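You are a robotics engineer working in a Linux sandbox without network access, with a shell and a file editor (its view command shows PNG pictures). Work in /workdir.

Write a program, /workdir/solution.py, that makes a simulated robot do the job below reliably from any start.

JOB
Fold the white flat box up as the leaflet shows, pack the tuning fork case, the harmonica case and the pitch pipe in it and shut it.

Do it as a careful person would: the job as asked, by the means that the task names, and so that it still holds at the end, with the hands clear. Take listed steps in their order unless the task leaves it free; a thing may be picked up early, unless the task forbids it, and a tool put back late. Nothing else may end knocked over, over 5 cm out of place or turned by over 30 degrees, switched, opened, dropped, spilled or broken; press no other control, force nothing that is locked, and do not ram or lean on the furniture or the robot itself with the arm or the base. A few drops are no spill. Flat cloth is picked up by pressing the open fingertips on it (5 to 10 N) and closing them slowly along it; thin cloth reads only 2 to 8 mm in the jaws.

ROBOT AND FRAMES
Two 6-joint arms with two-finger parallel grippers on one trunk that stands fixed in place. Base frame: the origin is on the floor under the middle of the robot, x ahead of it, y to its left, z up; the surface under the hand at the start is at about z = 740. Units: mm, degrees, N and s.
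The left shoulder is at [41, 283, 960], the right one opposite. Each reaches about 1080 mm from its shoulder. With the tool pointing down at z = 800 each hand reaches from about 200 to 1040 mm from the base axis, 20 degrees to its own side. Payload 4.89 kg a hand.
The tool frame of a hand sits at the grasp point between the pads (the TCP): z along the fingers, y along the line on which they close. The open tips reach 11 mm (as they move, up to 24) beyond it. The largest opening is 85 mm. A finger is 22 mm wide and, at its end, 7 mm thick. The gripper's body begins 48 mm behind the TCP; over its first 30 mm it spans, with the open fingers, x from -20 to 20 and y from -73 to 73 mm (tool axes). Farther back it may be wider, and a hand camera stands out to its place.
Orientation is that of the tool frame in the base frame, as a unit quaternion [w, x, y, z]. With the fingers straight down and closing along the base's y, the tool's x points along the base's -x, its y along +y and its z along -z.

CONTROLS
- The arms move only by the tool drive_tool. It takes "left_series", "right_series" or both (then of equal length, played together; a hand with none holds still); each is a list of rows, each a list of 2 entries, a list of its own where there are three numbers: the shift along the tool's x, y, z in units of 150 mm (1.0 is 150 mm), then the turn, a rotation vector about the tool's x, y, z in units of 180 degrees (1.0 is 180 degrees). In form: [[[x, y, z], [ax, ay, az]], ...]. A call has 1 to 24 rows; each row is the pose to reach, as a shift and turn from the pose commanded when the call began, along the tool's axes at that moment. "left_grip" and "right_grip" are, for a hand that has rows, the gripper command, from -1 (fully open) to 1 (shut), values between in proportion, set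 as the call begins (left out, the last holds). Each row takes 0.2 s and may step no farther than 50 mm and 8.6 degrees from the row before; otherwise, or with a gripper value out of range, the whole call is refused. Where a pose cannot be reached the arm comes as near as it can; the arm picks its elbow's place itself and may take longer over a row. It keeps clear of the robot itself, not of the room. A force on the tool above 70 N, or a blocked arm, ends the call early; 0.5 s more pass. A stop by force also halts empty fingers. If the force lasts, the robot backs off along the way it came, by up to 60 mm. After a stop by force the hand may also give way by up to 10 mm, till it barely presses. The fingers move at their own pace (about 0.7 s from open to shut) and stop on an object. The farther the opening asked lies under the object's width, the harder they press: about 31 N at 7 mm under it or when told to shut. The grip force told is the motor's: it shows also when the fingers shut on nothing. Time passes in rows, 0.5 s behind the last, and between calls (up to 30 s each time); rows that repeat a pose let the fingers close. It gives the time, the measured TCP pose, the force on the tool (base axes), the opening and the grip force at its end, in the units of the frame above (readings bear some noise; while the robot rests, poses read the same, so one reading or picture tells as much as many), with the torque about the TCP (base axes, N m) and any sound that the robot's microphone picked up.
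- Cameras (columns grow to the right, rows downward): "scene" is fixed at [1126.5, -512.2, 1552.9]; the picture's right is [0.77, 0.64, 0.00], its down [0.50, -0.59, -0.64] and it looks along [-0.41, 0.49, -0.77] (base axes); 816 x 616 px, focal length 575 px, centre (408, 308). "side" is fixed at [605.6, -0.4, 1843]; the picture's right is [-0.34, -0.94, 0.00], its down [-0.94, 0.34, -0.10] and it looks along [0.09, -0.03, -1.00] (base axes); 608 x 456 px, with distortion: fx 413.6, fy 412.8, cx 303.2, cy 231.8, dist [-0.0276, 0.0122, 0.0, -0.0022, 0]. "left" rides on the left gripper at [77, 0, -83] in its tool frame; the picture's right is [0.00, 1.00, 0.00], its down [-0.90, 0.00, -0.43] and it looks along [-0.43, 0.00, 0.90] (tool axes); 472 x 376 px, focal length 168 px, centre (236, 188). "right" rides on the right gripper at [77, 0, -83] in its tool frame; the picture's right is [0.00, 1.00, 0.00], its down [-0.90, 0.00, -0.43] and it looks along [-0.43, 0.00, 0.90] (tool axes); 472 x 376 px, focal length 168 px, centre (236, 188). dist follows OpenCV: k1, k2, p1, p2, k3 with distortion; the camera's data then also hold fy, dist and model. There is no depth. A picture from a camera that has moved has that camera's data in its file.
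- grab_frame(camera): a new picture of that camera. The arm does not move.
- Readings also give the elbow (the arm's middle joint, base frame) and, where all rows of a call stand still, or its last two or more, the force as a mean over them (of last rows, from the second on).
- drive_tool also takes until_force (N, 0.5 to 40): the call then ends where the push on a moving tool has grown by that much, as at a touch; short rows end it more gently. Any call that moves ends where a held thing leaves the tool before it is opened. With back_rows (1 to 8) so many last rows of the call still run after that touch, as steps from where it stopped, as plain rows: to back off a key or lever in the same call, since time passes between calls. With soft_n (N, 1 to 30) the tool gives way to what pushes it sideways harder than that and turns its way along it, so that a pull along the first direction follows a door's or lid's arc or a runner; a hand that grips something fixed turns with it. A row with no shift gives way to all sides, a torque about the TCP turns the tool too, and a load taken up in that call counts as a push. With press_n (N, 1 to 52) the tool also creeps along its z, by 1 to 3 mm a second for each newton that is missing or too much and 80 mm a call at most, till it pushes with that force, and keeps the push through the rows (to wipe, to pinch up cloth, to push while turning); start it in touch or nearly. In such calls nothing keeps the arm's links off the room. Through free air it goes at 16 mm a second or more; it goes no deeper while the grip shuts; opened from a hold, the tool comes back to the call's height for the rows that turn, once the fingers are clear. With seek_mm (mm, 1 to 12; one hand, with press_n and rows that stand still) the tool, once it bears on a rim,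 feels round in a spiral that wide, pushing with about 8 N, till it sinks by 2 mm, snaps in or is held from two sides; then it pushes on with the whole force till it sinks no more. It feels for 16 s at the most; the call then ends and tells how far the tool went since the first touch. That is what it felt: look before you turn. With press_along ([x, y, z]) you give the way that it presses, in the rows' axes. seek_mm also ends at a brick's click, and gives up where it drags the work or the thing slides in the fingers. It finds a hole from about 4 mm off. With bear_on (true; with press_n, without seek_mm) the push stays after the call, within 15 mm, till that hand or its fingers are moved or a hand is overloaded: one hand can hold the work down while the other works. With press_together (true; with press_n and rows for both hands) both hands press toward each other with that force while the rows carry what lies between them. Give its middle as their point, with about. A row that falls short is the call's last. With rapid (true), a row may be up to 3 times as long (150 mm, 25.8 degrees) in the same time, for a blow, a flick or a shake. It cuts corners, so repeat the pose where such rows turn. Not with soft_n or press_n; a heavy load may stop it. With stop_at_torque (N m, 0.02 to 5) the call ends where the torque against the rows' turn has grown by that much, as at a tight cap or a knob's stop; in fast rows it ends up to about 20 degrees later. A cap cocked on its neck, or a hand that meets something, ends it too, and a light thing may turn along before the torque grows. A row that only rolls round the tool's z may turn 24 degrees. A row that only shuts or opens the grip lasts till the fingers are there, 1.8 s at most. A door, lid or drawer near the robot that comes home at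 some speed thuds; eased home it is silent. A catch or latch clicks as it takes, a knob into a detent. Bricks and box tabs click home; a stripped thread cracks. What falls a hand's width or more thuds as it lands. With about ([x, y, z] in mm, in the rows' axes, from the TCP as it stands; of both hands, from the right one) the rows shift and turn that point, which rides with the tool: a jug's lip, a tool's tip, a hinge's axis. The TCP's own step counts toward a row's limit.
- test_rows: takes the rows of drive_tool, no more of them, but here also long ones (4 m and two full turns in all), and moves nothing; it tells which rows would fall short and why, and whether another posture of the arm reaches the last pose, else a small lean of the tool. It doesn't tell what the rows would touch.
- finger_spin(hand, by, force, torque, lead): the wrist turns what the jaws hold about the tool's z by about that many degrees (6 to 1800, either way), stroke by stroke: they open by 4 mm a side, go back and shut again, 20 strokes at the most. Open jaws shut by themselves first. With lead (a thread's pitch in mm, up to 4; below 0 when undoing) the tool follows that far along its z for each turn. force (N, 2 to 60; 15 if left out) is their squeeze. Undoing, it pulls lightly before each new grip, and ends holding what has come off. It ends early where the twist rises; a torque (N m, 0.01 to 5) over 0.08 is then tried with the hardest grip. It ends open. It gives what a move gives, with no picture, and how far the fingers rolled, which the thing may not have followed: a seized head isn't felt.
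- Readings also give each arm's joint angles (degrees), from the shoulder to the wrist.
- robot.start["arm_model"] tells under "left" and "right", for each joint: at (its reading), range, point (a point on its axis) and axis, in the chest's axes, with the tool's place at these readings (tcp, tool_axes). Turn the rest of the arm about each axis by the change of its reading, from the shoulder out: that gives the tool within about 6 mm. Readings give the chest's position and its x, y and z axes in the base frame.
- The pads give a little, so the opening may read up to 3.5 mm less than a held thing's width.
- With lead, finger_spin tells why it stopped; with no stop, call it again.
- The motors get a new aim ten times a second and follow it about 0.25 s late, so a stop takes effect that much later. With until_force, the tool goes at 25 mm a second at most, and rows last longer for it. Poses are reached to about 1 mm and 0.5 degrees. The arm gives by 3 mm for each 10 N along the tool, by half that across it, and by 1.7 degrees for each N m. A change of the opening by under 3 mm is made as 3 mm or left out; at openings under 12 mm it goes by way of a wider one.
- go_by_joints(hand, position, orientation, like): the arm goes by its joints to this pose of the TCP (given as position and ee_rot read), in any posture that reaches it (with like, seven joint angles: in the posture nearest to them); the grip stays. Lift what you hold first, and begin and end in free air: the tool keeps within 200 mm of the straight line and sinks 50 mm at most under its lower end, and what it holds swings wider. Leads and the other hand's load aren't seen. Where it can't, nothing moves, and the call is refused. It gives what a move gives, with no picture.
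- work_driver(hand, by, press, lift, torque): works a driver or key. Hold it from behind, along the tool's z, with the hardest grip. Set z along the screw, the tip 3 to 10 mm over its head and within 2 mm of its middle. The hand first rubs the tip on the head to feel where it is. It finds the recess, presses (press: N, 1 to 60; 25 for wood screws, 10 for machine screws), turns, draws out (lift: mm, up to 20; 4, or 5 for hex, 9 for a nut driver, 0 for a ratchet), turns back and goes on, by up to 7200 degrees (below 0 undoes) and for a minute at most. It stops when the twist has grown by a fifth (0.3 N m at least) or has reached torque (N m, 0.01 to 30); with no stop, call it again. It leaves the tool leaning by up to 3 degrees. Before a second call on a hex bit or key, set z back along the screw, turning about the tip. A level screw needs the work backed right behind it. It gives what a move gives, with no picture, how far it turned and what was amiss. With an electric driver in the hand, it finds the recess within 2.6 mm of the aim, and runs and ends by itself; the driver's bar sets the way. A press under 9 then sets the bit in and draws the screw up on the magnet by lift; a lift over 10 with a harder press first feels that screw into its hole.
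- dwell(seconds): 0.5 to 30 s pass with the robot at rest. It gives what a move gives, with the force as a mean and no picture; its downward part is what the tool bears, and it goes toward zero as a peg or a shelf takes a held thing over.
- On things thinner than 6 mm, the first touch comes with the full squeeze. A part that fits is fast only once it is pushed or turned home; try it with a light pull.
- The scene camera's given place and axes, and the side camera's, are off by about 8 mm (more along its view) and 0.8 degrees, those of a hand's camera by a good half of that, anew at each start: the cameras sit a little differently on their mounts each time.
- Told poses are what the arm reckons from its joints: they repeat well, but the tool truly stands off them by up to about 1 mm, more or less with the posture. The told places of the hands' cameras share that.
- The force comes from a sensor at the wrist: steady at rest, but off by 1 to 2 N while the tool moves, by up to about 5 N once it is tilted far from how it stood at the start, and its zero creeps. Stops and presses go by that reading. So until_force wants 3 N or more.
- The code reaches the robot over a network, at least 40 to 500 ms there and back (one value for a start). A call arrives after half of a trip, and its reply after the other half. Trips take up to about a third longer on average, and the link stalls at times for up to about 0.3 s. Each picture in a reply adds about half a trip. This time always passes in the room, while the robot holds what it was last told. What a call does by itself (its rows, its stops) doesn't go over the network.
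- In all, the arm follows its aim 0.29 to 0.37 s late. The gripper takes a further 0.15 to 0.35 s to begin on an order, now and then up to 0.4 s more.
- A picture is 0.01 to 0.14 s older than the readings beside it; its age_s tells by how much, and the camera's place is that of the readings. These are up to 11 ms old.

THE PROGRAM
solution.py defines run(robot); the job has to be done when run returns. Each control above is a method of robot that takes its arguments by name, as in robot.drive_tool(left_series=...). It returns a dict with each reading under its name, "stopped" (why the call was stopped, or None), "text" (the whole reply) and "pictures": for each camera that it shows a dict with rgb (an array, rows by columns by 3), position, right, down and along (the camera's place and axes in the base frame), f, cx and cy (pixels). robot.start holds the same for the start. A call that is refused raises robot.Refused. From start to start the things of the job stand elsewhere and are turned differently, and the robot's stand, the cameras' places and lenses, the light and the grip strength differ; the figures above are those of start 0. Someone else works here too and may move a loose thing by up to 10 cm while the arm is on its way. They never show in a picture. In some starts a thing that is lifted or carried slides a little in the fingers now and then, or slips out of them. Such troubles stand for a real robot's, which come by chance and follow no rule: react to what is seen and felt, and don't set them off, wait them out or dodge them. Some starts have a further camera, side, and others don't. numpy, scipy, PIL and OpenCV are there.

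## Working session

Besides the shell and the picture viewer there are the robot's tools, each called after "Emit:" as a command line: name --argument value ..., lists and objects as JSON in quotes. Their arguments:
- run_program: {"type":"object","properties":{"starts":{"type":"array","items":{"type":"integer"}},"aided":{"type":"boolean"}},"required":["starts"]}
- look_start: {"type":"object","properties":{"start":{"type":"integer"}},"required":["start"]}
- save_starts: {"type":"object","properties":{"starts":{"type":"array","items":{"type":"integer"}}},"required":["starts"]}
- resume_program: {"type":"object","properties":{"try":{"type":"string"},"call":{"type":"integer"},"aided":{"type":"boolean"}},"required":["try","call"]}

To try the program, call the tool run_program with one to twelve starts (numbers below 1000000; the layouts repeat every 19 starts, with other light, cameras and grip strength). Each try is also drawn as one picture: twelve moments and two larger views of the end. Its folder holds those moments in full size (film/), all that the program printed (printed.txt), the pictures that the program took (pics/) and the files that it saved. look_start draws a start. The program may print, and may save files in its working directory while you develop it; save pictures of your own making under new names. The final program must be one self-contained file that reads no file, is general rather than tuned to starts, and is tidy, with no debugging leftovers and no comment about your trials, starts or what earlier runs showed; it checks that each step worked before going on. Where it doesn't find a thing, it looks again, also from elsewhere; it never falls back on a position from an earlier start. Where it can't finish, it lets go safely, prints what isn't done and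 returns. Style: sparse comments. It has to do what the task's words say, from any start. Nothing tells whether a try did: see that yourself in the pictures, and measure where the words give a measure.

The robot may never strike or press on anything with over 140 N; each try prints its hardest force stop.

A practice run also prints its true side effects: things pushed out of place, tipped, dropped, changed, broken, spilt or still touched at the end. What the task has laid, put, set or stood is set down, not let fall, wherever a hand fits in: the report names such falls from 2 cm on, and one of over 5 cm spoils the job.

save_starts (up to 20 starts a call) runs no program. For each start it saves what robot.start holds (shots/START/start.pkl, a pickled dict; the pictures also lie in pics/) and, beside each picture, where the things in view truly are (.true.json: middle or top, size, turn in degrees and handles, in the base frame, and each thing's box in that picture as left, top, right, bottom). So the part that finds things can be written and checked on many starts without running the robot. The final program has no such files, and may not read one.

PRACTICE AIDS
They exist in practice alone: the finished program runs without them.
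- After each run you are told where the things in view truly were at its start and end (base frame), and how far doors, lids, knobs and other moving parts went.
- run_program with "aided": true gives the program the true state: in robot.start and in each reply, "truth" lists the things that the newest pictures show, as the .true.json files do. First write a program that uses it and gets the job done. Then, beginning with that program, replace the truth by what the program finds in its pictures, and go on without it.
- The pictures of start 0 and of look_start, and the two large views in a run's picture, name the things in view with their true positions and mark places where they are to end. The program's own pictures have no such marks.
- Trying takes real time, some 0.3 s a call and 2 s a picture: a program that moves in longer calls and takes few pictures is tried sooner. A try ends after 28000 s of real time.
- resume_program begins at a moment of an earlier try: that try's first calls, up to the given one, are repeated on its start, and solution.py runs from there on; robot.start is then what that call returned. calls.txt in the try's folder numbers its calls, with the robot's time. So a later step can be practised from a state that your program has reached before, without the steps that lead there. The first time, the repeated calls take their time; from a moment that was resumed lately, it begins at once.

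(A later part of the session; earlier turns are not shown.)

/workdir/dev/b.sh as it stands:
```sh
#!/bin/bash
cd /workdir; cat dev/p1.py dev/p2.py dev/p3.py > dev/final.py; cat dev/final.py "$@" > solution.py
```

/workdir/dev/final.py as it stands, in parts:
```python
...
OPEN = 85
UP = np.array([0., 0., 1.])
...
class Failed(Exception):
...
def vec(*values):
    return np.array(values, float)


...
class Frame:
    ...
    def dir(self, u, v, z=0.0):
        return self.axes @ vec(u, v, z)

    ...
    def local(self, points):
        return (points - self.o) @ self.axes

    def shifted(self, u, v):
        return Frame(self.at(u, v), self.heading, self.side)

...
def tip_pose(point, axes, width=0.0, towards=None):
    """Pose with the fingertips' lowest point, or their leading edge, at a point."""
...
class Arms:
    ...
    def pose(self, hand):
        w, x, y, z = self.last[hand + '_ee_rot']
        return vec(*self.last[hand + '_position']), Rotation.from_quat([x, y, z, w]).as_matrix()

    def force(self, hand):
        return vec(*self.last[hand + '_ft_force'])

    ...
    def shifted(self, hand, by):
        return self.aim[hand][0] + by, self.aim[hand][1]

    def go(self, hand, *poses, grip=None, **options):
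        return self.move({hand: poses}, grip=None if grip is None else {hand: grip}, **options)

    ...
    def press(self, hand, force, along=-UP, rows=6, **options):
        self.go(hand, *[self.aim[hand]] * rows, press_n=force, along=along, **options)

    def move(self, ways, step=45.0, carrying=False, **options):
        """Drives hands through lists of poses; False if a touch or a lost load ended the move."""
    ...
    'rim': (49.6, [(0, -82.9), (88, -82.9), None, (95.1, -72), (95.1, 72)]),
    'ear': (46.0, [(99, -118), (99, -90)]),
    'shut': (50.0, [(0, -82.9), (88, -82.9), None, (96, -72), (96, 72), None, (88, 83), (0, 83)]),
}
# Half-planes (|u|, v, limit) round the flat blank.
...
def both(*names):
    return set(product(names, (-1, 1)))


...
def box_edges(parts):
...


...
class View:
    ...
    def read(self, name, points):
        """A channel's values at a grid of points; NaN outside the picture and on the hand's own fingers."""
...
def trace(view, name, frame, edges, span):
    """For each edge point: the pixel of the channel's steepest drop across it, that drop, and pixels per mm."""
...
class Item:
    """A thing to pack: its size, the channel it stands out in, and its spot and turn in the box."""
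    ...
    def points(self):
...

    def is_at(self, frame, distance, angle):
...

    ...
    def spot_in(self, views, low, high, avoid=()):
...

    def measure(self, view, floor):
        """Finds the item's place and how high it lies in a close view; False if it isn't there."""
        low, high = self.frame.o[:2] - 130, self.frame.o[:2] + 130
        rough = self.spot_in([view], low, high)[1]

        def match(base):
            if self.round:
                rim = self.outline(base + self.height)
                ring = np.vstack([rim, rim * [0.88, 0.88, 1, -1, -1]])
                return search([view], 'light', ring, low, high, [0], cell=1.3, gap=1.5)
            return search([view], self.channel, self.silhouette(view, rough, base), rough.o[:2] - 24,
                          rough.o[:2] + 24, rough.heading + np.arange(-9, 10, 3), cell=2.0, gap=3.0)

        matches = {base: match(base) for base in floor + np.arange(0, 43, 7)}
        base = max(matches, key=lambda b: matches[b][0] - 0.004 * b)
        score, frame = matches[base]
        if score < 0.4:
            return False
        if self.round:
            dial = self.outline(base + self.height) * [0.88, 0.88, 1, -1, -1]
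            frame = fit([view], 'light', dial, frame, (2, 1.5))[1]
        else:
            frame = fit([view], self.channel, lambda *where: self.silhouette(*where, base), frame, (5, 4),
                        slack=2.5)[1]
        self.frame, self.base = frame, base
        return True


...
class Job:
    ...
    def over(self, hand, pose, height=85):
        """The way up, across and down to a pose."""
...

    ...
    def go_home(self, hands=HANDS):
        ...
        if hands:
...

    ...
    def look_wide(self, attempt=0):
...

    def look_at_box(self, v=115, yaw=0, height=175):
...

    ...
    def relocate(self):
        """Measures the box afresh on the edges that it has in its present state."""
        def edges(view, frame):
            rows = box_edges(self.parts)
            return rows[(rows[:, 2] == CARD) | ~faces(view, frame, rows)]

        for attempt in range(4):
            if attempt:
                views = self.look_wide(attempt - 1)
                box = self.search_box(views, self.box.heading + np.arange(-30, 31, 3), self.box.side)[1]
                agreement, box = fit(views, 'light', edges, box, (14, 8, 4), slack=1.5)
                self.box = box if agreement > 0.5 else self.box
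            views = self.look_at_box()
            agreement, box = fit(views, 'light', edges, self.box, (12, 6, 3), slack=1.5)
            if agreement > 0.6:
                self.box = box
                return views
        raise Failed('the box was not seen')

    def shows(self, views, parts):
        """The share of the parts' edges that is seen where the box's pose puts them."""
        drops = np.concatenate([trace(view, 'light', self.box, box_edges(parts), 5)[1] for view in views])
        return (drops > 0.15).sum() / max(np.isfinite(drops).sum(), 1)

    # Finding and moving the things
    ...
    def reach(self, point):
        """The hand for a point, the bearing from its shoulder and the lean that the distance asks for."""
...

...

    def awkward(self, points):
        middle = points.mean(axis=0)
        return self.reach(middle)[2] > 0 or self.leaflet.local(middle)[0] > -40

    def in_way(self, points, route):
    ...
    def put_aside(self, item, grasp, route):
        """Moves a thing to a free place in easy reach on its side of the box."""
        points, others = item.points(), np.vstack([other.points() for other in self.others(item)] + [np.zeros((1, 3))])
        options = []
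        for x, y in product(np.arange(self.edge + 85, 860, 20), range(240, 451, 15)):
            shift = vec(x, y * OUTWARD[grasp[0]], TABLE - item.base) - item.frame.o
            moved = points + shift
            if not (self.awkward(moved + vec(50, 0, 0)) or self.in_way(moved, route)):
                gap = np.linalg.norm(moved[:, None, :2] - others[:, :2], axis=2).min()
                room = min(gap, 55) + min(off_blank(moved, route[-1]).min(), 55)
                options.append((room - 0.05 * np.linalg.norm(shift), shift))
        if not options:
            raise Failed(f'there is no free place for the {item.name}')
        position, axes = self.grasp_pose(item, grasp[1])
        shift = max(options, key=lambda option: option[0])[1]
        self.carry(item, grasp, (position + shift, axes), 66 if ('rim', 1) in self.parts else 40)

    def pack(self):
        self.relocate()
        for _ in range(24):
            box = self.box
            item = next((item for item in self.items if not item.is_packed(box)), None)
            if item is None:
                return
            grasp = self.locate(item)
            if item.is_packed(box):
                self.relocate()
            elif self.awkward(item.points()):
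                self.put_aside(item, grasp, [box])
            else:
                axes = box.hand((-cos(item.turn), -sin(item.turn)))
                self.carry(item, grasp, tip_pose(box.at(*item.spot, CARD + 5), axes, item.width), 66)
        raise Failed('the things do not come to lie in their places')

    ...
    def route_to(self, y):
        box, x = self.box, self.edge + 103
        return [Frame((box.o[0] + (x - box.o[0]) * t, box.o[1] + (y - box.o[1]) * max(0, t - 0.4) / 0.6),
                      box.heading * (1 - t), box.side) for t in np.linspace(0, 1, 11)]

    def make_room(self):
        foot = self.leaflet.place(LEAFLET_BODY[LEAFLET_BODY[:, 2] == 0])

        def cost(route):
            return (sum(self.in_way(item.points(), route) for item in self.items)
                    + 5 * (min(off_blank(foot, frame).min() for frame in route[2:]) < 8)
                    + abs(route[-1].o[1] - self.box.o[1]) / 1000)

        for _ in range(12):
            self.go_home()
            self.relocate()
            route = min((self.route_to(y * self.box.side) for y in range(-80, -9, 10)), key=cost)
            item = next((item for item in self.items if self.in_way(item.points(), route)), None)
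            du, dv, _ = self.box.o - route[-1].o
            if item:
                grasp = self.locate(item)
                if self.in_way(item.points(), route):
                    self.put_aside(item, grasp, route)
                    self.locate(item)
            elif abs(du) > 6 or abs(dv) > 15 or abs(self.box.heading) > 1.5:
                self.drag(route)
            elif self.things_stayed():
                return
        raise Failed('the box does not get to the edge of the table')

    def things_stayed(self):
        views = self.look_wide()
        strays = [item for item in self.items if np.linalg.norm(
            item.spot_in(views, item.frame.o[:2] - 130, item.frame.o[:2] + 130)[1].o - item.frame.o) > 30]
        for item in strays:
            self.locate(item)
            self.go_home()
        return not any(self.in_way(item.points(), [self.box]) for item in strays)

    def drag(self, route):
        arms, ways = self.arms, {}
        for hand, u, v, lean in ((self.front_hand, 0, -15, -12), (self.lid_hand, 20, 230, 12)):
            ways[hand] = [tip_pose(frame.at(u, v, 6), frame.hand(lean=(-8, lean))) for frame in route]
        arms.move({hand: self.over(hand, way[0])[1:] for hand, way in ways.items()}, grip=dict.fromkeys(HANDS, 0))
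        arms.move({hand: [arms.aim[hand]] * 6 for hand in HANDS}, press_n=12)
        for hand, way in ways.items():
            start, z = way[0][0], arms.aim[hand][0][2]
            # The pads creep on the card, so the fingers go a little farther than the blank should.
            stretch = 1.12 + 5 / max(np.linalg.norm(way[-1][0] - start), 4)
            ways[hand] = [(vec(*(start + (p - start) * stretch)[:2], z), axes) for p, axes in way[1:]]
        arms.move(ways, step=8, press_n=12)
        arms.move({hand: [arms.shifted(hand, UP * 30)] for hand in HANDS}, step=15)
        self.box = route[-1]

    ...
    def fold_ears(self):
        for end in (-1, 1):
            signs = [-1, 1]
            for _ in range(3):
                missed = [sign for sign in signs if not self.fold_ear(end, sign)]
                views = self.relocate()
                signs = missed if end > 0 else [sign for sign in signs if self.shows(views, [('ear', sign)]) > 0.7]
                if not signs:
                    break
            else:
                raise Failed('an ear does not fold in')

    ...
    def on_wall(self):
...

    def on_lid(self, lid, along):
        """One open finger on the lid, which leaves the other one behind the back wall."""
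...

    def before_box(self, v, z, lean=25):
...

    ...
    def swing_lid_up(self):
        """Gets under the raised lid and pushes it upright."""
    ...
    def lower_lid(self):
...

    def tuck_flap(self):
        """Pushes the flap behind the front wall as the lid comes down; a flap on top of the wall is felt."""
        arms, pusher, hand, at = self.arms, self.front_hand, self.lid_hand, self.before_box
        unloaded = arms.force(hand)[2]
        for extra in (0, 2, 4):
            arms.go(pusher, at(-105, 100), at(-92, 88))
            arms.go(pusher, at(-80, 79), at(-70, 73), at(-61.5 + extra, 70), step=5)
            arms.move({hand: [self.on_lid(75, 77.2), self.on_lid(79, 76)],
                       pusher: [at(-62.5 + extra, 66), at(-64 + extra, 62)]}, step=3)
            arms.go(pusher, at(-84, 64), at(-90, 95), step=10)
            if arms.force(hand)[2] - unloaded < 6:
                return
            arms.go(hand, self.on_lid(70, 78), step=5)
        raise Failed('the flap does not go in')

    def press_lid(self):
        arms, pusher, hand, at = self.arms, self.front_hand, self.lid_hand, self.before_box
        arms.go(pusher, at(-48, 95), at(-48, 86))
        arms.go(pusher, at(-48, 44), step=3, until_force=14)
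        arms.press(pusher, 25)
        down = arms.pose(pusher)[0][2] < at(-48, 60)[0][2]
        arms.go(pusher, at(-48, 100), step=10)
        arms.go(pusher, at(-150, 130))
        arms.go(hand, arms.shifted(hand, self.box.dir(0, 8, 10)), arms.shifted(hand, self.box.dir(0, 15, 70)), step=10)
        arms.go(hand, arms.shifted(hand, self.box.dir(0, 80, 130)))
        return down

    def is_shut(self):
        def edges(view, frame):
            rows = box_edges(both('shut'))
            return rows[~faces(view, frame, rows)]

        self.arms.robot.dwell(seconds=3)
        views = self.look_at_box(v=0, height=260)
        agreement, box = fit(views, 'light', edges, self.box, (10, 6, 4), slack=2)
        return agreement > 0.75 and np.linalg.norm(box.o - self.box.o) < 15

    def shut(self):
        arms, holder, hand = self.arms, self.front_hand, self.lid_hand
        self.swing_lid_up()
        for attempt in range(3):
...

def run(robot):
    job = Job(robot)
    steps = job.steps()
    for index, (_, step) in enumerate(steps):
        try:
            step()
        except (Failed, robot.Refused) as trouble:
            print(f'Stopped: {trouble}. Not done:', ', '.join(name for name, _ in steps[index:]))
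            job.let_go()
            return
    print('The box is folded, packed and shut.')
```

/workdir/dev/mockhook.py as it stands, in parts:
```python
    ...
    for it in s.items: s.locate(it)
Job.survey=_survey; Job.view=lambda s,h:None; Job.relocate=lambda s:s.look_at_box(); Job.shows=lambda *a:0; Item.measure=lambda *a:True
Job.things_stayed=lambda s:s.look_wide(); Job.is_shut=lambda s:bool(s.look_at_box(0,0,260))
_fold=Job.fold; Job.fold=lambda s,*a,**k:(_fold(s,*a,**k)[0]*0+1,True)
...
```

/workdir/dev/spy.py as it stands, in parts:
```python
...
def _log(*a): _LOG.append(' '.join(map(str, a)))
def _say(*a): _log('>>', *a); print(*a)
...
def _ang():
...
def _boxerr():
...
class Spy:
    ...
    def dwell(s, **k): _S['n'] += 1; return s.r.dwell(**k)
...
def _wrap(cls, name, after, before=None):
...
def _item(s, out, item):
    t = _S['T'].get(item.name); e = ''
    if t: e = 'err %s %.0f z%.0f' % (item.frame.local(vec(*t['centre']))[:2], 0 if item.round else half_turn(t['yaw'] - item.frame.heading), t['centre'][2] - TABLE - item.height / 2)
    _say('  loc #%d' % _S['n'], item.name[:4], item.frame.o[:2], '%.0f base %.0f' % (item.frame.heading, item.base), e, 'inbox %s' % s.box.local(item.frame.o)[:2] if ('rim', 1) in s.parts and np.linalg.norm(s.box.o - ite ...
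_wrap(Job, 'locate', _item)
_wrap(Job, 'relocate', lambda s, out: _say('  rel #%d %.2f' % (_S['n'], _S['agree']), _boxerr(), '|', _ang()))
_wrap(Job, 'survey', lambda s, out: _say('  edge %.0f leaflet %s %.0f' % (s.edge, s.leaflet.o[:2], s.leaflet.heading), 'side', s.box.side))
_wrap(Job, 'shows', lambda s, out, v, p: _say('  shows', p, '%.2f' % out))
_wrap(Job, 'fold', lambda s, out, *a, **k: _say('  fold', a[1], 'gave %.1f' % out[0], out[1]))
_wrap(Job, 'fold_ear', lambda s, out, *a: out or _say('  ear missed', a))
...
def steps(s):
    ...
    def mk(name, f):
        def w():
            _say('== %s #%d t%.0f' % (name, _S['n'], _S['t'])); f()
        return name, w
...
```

View /workdir/dev/m1.png

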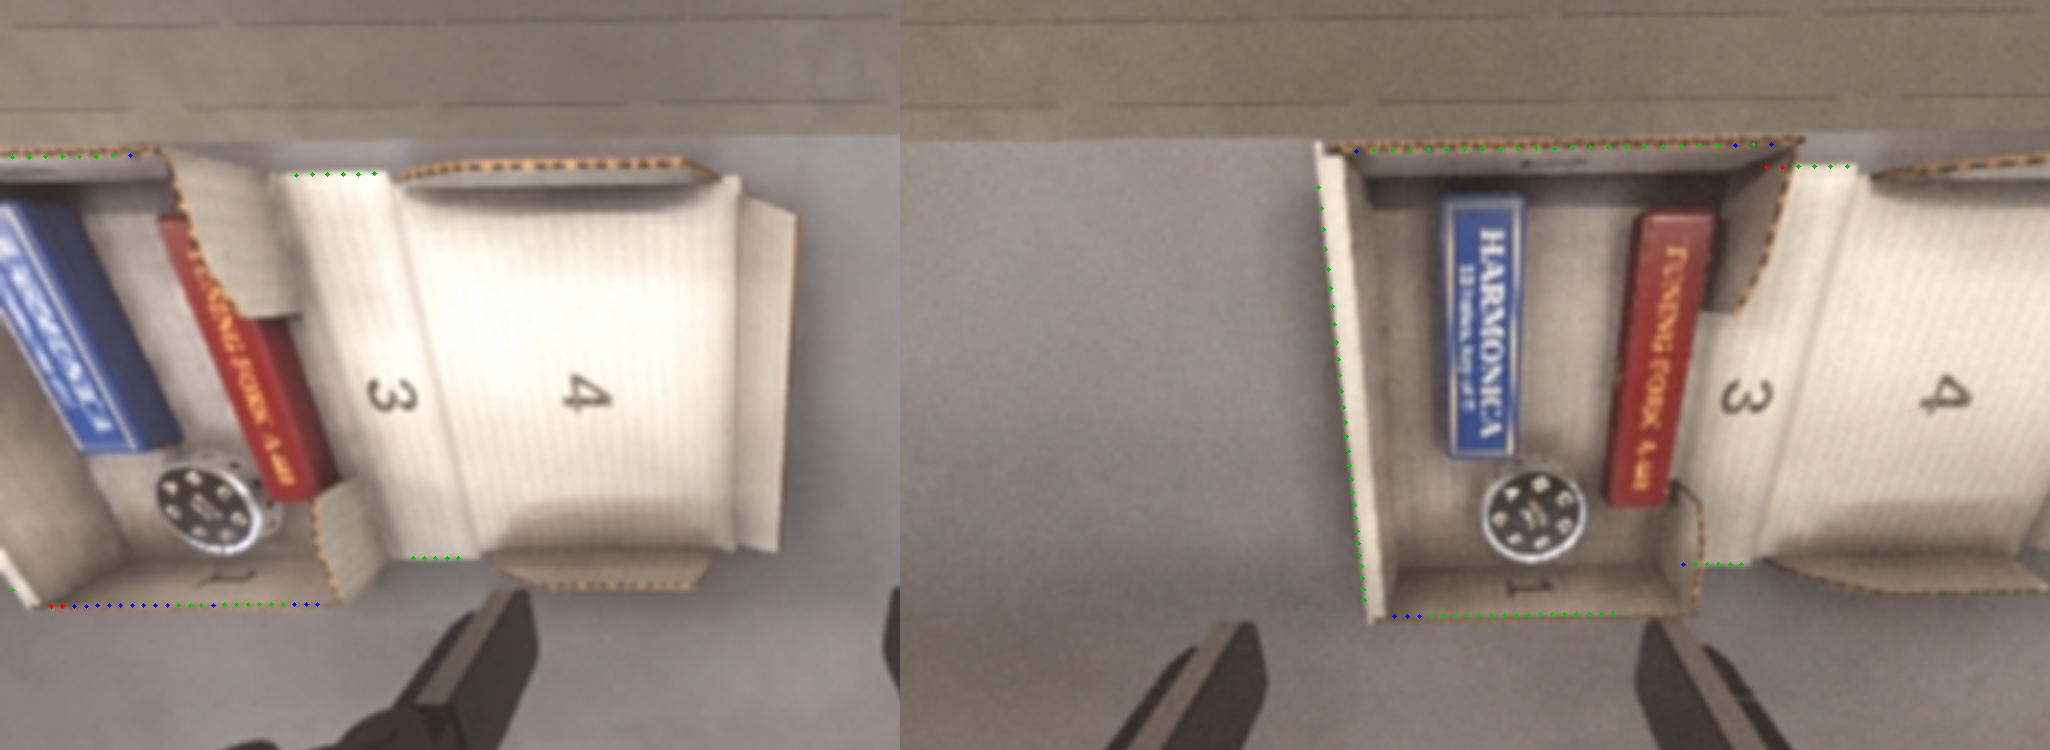

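```bash
cd /workdir; python3 - <<'E'
import re
p=open('dev/p2.py').read()
p=p.replace("""    'ear': (46.0, [(99, -118), (99, -90)]),
    'shut': (50.0, [(0, -82.9), (88, -82.9), None, (96, -72), (96, 72), None, (88, 83), (0, 83)]),
""","""    'ear out': (42.0, [(135, -121), (112, -90)]),
    'ear in': (46.0, [(64, -88), (94, -81)]),
    'shut': (47.0, [(0, -84), (88, -84), None, (93.4, -66), (93.4, 72), None, (88, 85), (0, 85)]),
""")
open('dev/p2.py','w').write(p)
p=open('dev/p3.py').read()
def rep(a,b):
    global p
    assert p.count(a)==1,a
    p=p.replace(a,b)
rep("            if agreement > 0.6:\n                self.box = box","            if agreement > (0.45 if attempt else 0.65):\n                self.box = box")
rep('''    def shows(self, views, parts):
        """The share of the parts' edges that is seen where the box's pose puts them."""
        drops = np.concatenate([trace(view, 'light', self.box, box_edges(parts), 5)[1] for view in views])
        return (drops > 0.15).sum() / max(np.isfinite(drops).sum(), 1)
''','''    def contrast(self, views, parts, span=7, percentile=50):
        """How clearly the parts' edges show where the box's pose puts them."""
        drops = np.concatenate([trace(view, 'light', self.box, box_edges(parts), span)[1] for view in views])
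        return np.nanpercentile(np.r_[drops, 0], percentile)
''')
rep('''                signs = missed if end > 0 else [sign for sign in signs if self.shows(views, [('ear', sign)]) > 0.7]
''','''                signs = missed if end > 0 else [sign for sign in signs if self.contrast(views, [('ear out', sign)])
                                                > self.contrast(views, [('ear in', sign)])]
''')
rep("abs(du) > 6 or abs(dv) > 15 or abs(self.box.heading) > 1.5:","abs(du) > 7 or abs(dv) > 15 or abs(self.box.heading) > 2.5:")
rep("box, x = self.box, self.edge + 103","box, x = self.box, self.edge + 101")
rep('''        arms, ways = self.arms, {}
        for hand, u, v, lean in ((self.front_hand, 0, -15, -12), (self.lid_hand, 20, 230, 12)):
            ways[hand] = [tip_pose(frame.at(u, v, 6), frame.hand(lean=(-8, lean))) for frame in route]
''','''        """Slides the blank under two fingertips, set as far apart as the table and the reach allow."""
        arms, box, ways = self.arms, self.box, {}
        front = (-160, -105, -15) if ('front', 1) in self.parts else (-15,)
        for hand, spots, lean in ((self.front_hand, front, -12), (self.lid_hand, (300, 265, 230, 170), 12)):
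            v = next((v for v in spots if box.at(0, v)[0] > self.edge + 20 and not self.awkward(box.at(0, v))),
                     spots[-1])
            ways[hand] = [tip_pose(frame.at(0, v, 6), frame.hand(lean=(-8, lean))) for frame in route]
''')
rep('''    def awkward(self, points):
        middle = points.mean(axis=0)
        return self.reach(middle)[2] > 0 or self.leaflet.local(middle)[0] > -40
''','''    def awkward(self, point):
        return self.reach(point)[2] > 0 or self.leaflet.local(point)[0] > -40
''')
rep("self.awkward(moved + vec(50, 0, 0))","self.awkward(item.frame.o + shift + vec(50, 0, 0))")
rep("self.awkward(item.points())","self.awkward(item.frame.o)")
i=p.index("    def tuck_flap(self):"); j=p.index("def run(robot):")
p=p[:i]+'''    def tuck_flap(self):
        """Pushes the flap behind the front wall as the lid comes down; a flap on top of the wall is felt."""
        arms, pusher, hand, at = self.arms, self.front_hand, self.lid_hand, self.before_box
        unloaded = arms.force(hand)[2]
        for extra in (0, 2, 4):
            arms.go(pusher, at(-105, 100), at(-92, 88))
            arms.go(pusher, at(-80, 79), at(-70, 73), at(-61.5 + extra, 70), step=5)
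            arms.move({hand: [self.on_lid(75, 77.2), self.on_lid(79, 76)],
                       pusher: [at(-62.5 + extra, 66), at(-64 + extra, 62)]}, step=3)
            arms.go(pusher, at(-84, 64), at(-90, 95), step=10)
            if arms.force(hand)[2] - unloaded < 6:
                return True
            arms.go(hand, self.on_lid(70, 78), step=5)
        return False

    def press_lid(self):
        arms, hand, at = self.arms, self.front_hand, self.before_box
        arms.go(hand, at(-48, 95), at(-48, 86))
        arms.go(hand, at(-48, 44), step=3, until_force=14)
        arms.press(hand, 25)
        down = arms.pose(hand)[0][2] < at(-48, 58)[0][2]
        arms.go(hand, at(-48, 100), step=10)
        return down

    def leave_lid(self):
        arms, hand, box = self.arms, self.lid_hand, self.box
        arms.go(self.front_hand, self.before_box(-150, 130))
        arms.go(hand, arms.shifted(hand, box.dir(0, 8, 10)), arms.shifted(hand, box.dir(0, 15, 70)), step=10)
        arms.go(hand, arms.shifted(hand, box.dir(0, 80, 130)))

    def return_to_lid(self):
        """Takes hold again after the lid has sprung open."""
        arms, holder, hand = self.arms, self.front_hand, self.lid_hand
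        position, axes = self.on_lid(2, 110)
        behind, above = (position + self.box.dir(0, 90), axes), (self.on_wall()[0] + UP * 45, self.on_wall()[1])
        arms.move({holder: self.over(holder, above, 150), hand: self.over(hand, behind, 230)},
                  grip={holder: 30, hand: OPEN})
        if not arms.go(holder, self.on_wall(), step=5, until_force=8):
            raise Failed('the front wall was missed')
        arms.grip(holder, 0)

    def shut(self):
        self.swing_lid_up()
        for attempt in range(3):
            if attempt:
                self.return_to_lid()
            self.lower_lid()
            down = self.tuck_flap() and self.press_lid()
            self.leave_lid()
            self.arms.robot.dwell(seconds=3)
            views = self.look_at_box(v=0, height=260)
            if not any(item.shows_in(views) for item in self.items if not item.round):
                if not down or self.contrast(views, both('shut'), span=5, percentile=20) < 0.1:
                    raise Failed('the lid is ajar')
                self.go_home()
                return
        raise Failed('the lid springs open')


'''+p[j:]
rep('''        strays = [item for item in self.items if np.linalg.norm(
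            item.spot_in(views, item.frame.o[:2] - 130, item.frame.o[:2] + 130)[1].o - item.frame.o) > 30]
''','''        strays = [item for item in self.items if not item.shows_in(views)]
''')
open('dev/p3.py','w').write(p)
p=open('dev/p2.py').read()
rep('''    def measure(self, view, floor):''','''    def shows_in(self, views):
        score, frame = self.spot_in(views, self.frame.o[:2] - 130, self.frame.o[:2] + 130)
        return score > 0.4 and self.is_at(frame, 30, 90)

    def measure(self, view, floor):''')
open('dev/p2.py','w').write(p)
p=open('dev/spy.py').read()
rep("_wrap(Job, 'shows', lambda s, out, v, p: _say('  shows', p, '%.2f' % out))","_wrap(Job, 'contrast', lambda s, out, v, p, **k: _say('  contrast', sorted(p)[0], '%.2f' % out, _ang() if k else ''))\n_wrap(Item, 'shows_in', lambda s, out, v: _log('  shows_in', s.name, out))\n_wrap(Job, 'tuck_flap', lambda s, out: out or _say('  tuck failed'))")
p=re.sub(r"_wrap\(Job, 'is_shut'.*\n","",p)
rep("_wrap(Job, 'relocate', lambda s, out: _say('  rel #%d %.2f' % (_S['n'], _S['agree']), _boxerr(), '|', _ang()))","_wrap(Job, 'relocate', lambda s, out: (_say if _S['agree'] < .7 else _log)('  rel #%d %.2f' % (_S['n'], _S['agree']), _boxerr(), '|', _ang()))")
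rep("    _say('  loc #%d'","    _log('  loc #%d'")
rep("_say('  fold', a[1], 'gave %.1f' % out[0], out[1])","(_log if out[1] else _say)('  fold', a[1], 'gave %.1f' % out[0], out[1])")
rep("_say('== %s #%d t%.0f' % (name, _S['n'], _S['t']))","_log('== %s #%d t%.0f' % (name, _S['n'], _S['t']))")
rep("_say('  contrast'","_log('  contrast'")
open('dev/spy.py','w').write(p)
p=open('dev/mockhook.py').read()
rep("Job.shows=lambda *a:0;","Job.contrast=lambda *a,**k:1; Item.shows_in=lambda *a:False;")
rep("; Job.is_shut=lambda s:bool(s.look_at_box(0,0,260))","")
open('dev/mockhook.py','w').write(p)
E
cat > dev/extra.py <<'E'
_wrap(Job, 'lock_front', lambda s, out: s.look_wide())
_wrap(Job, 'pack', lambda s, out: (s.look_wide(), s.look_at_box()))
_tuck = Job.tuck_flap
def tuck(s):
    if s.edge > 580 and not _S.get('skipped') or s.box.side < 0 and not _S.get('skipped'):
        _S['skipped'] = 1; _say('  skip tuck'); return False
    return _tuck(s)
Job.tuck_flap = tuck
_wrap(Job, 'return_to_lid', lambda s, out: None, before=lambda s: _say('  open:', _ang()))
E
dev/b.sh dev/mockhook.py; (python3 dev/mock.py 17 0 1 2 3 4 5 6 7 8 > /tmp/ma.txt 2>&1 &  python3 dev/mock.py 9 10 11 12 13 14 15 16 18 > /tmp/mb.txt 2>&1; wait); cat /tmp/ma.txt /tmp/mb.txt | grep -oE "^start.*|MOCK.*|Stopped.*|Trace.*|Error.*" | tr '\n' ' '; awk 'length>120' dev/final.py
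```

```text
start 17 MOCK #89 fold_ears:954/fold_ear:938 ['left'] err 0.0 elbow 20 j6 71 low 861 gap 37 leaflet 118 (1, [7, 9]) start 0 start 1 start 2 start 3 start 4 MOCK #188 carry:1216/carry:740/take:720 ['right'] err 0.0 elbow 79 j6 24 low 895 gap 436 leaflet 19 (0, ['arm32', 'arm32']) MOCK #189 carry:1216/carry:740/take:721 ['right'] err 0.0 elbow 80 j6 24 low 863 gap 436 leaflet 16 (0, ['arm32', 'arm32']) MOCK #190 carry:740/take:722/grip:128 ['right'] err 0.0 elbow 81 j6 24 low 863 gap 436 leaflet 16 (0, ['arm32', 'arm32']) start 5 start 6 start 7 start 8 start 9 start 10 start 11 start 12 start 13 start 14 start 15 start 16 start 18 
```

```bash
cd /workdir; dev/b.sh dev/spy.py dev/extra.py; python3 -c "
import importlib.util
sp=importlib.util.spec_from_file_location('sol','/workdir/solution.py'); m=importlib.util.module_from_spec(sp); sp.loader.exec_module(m); print('ok')"
```

```text
ok
```

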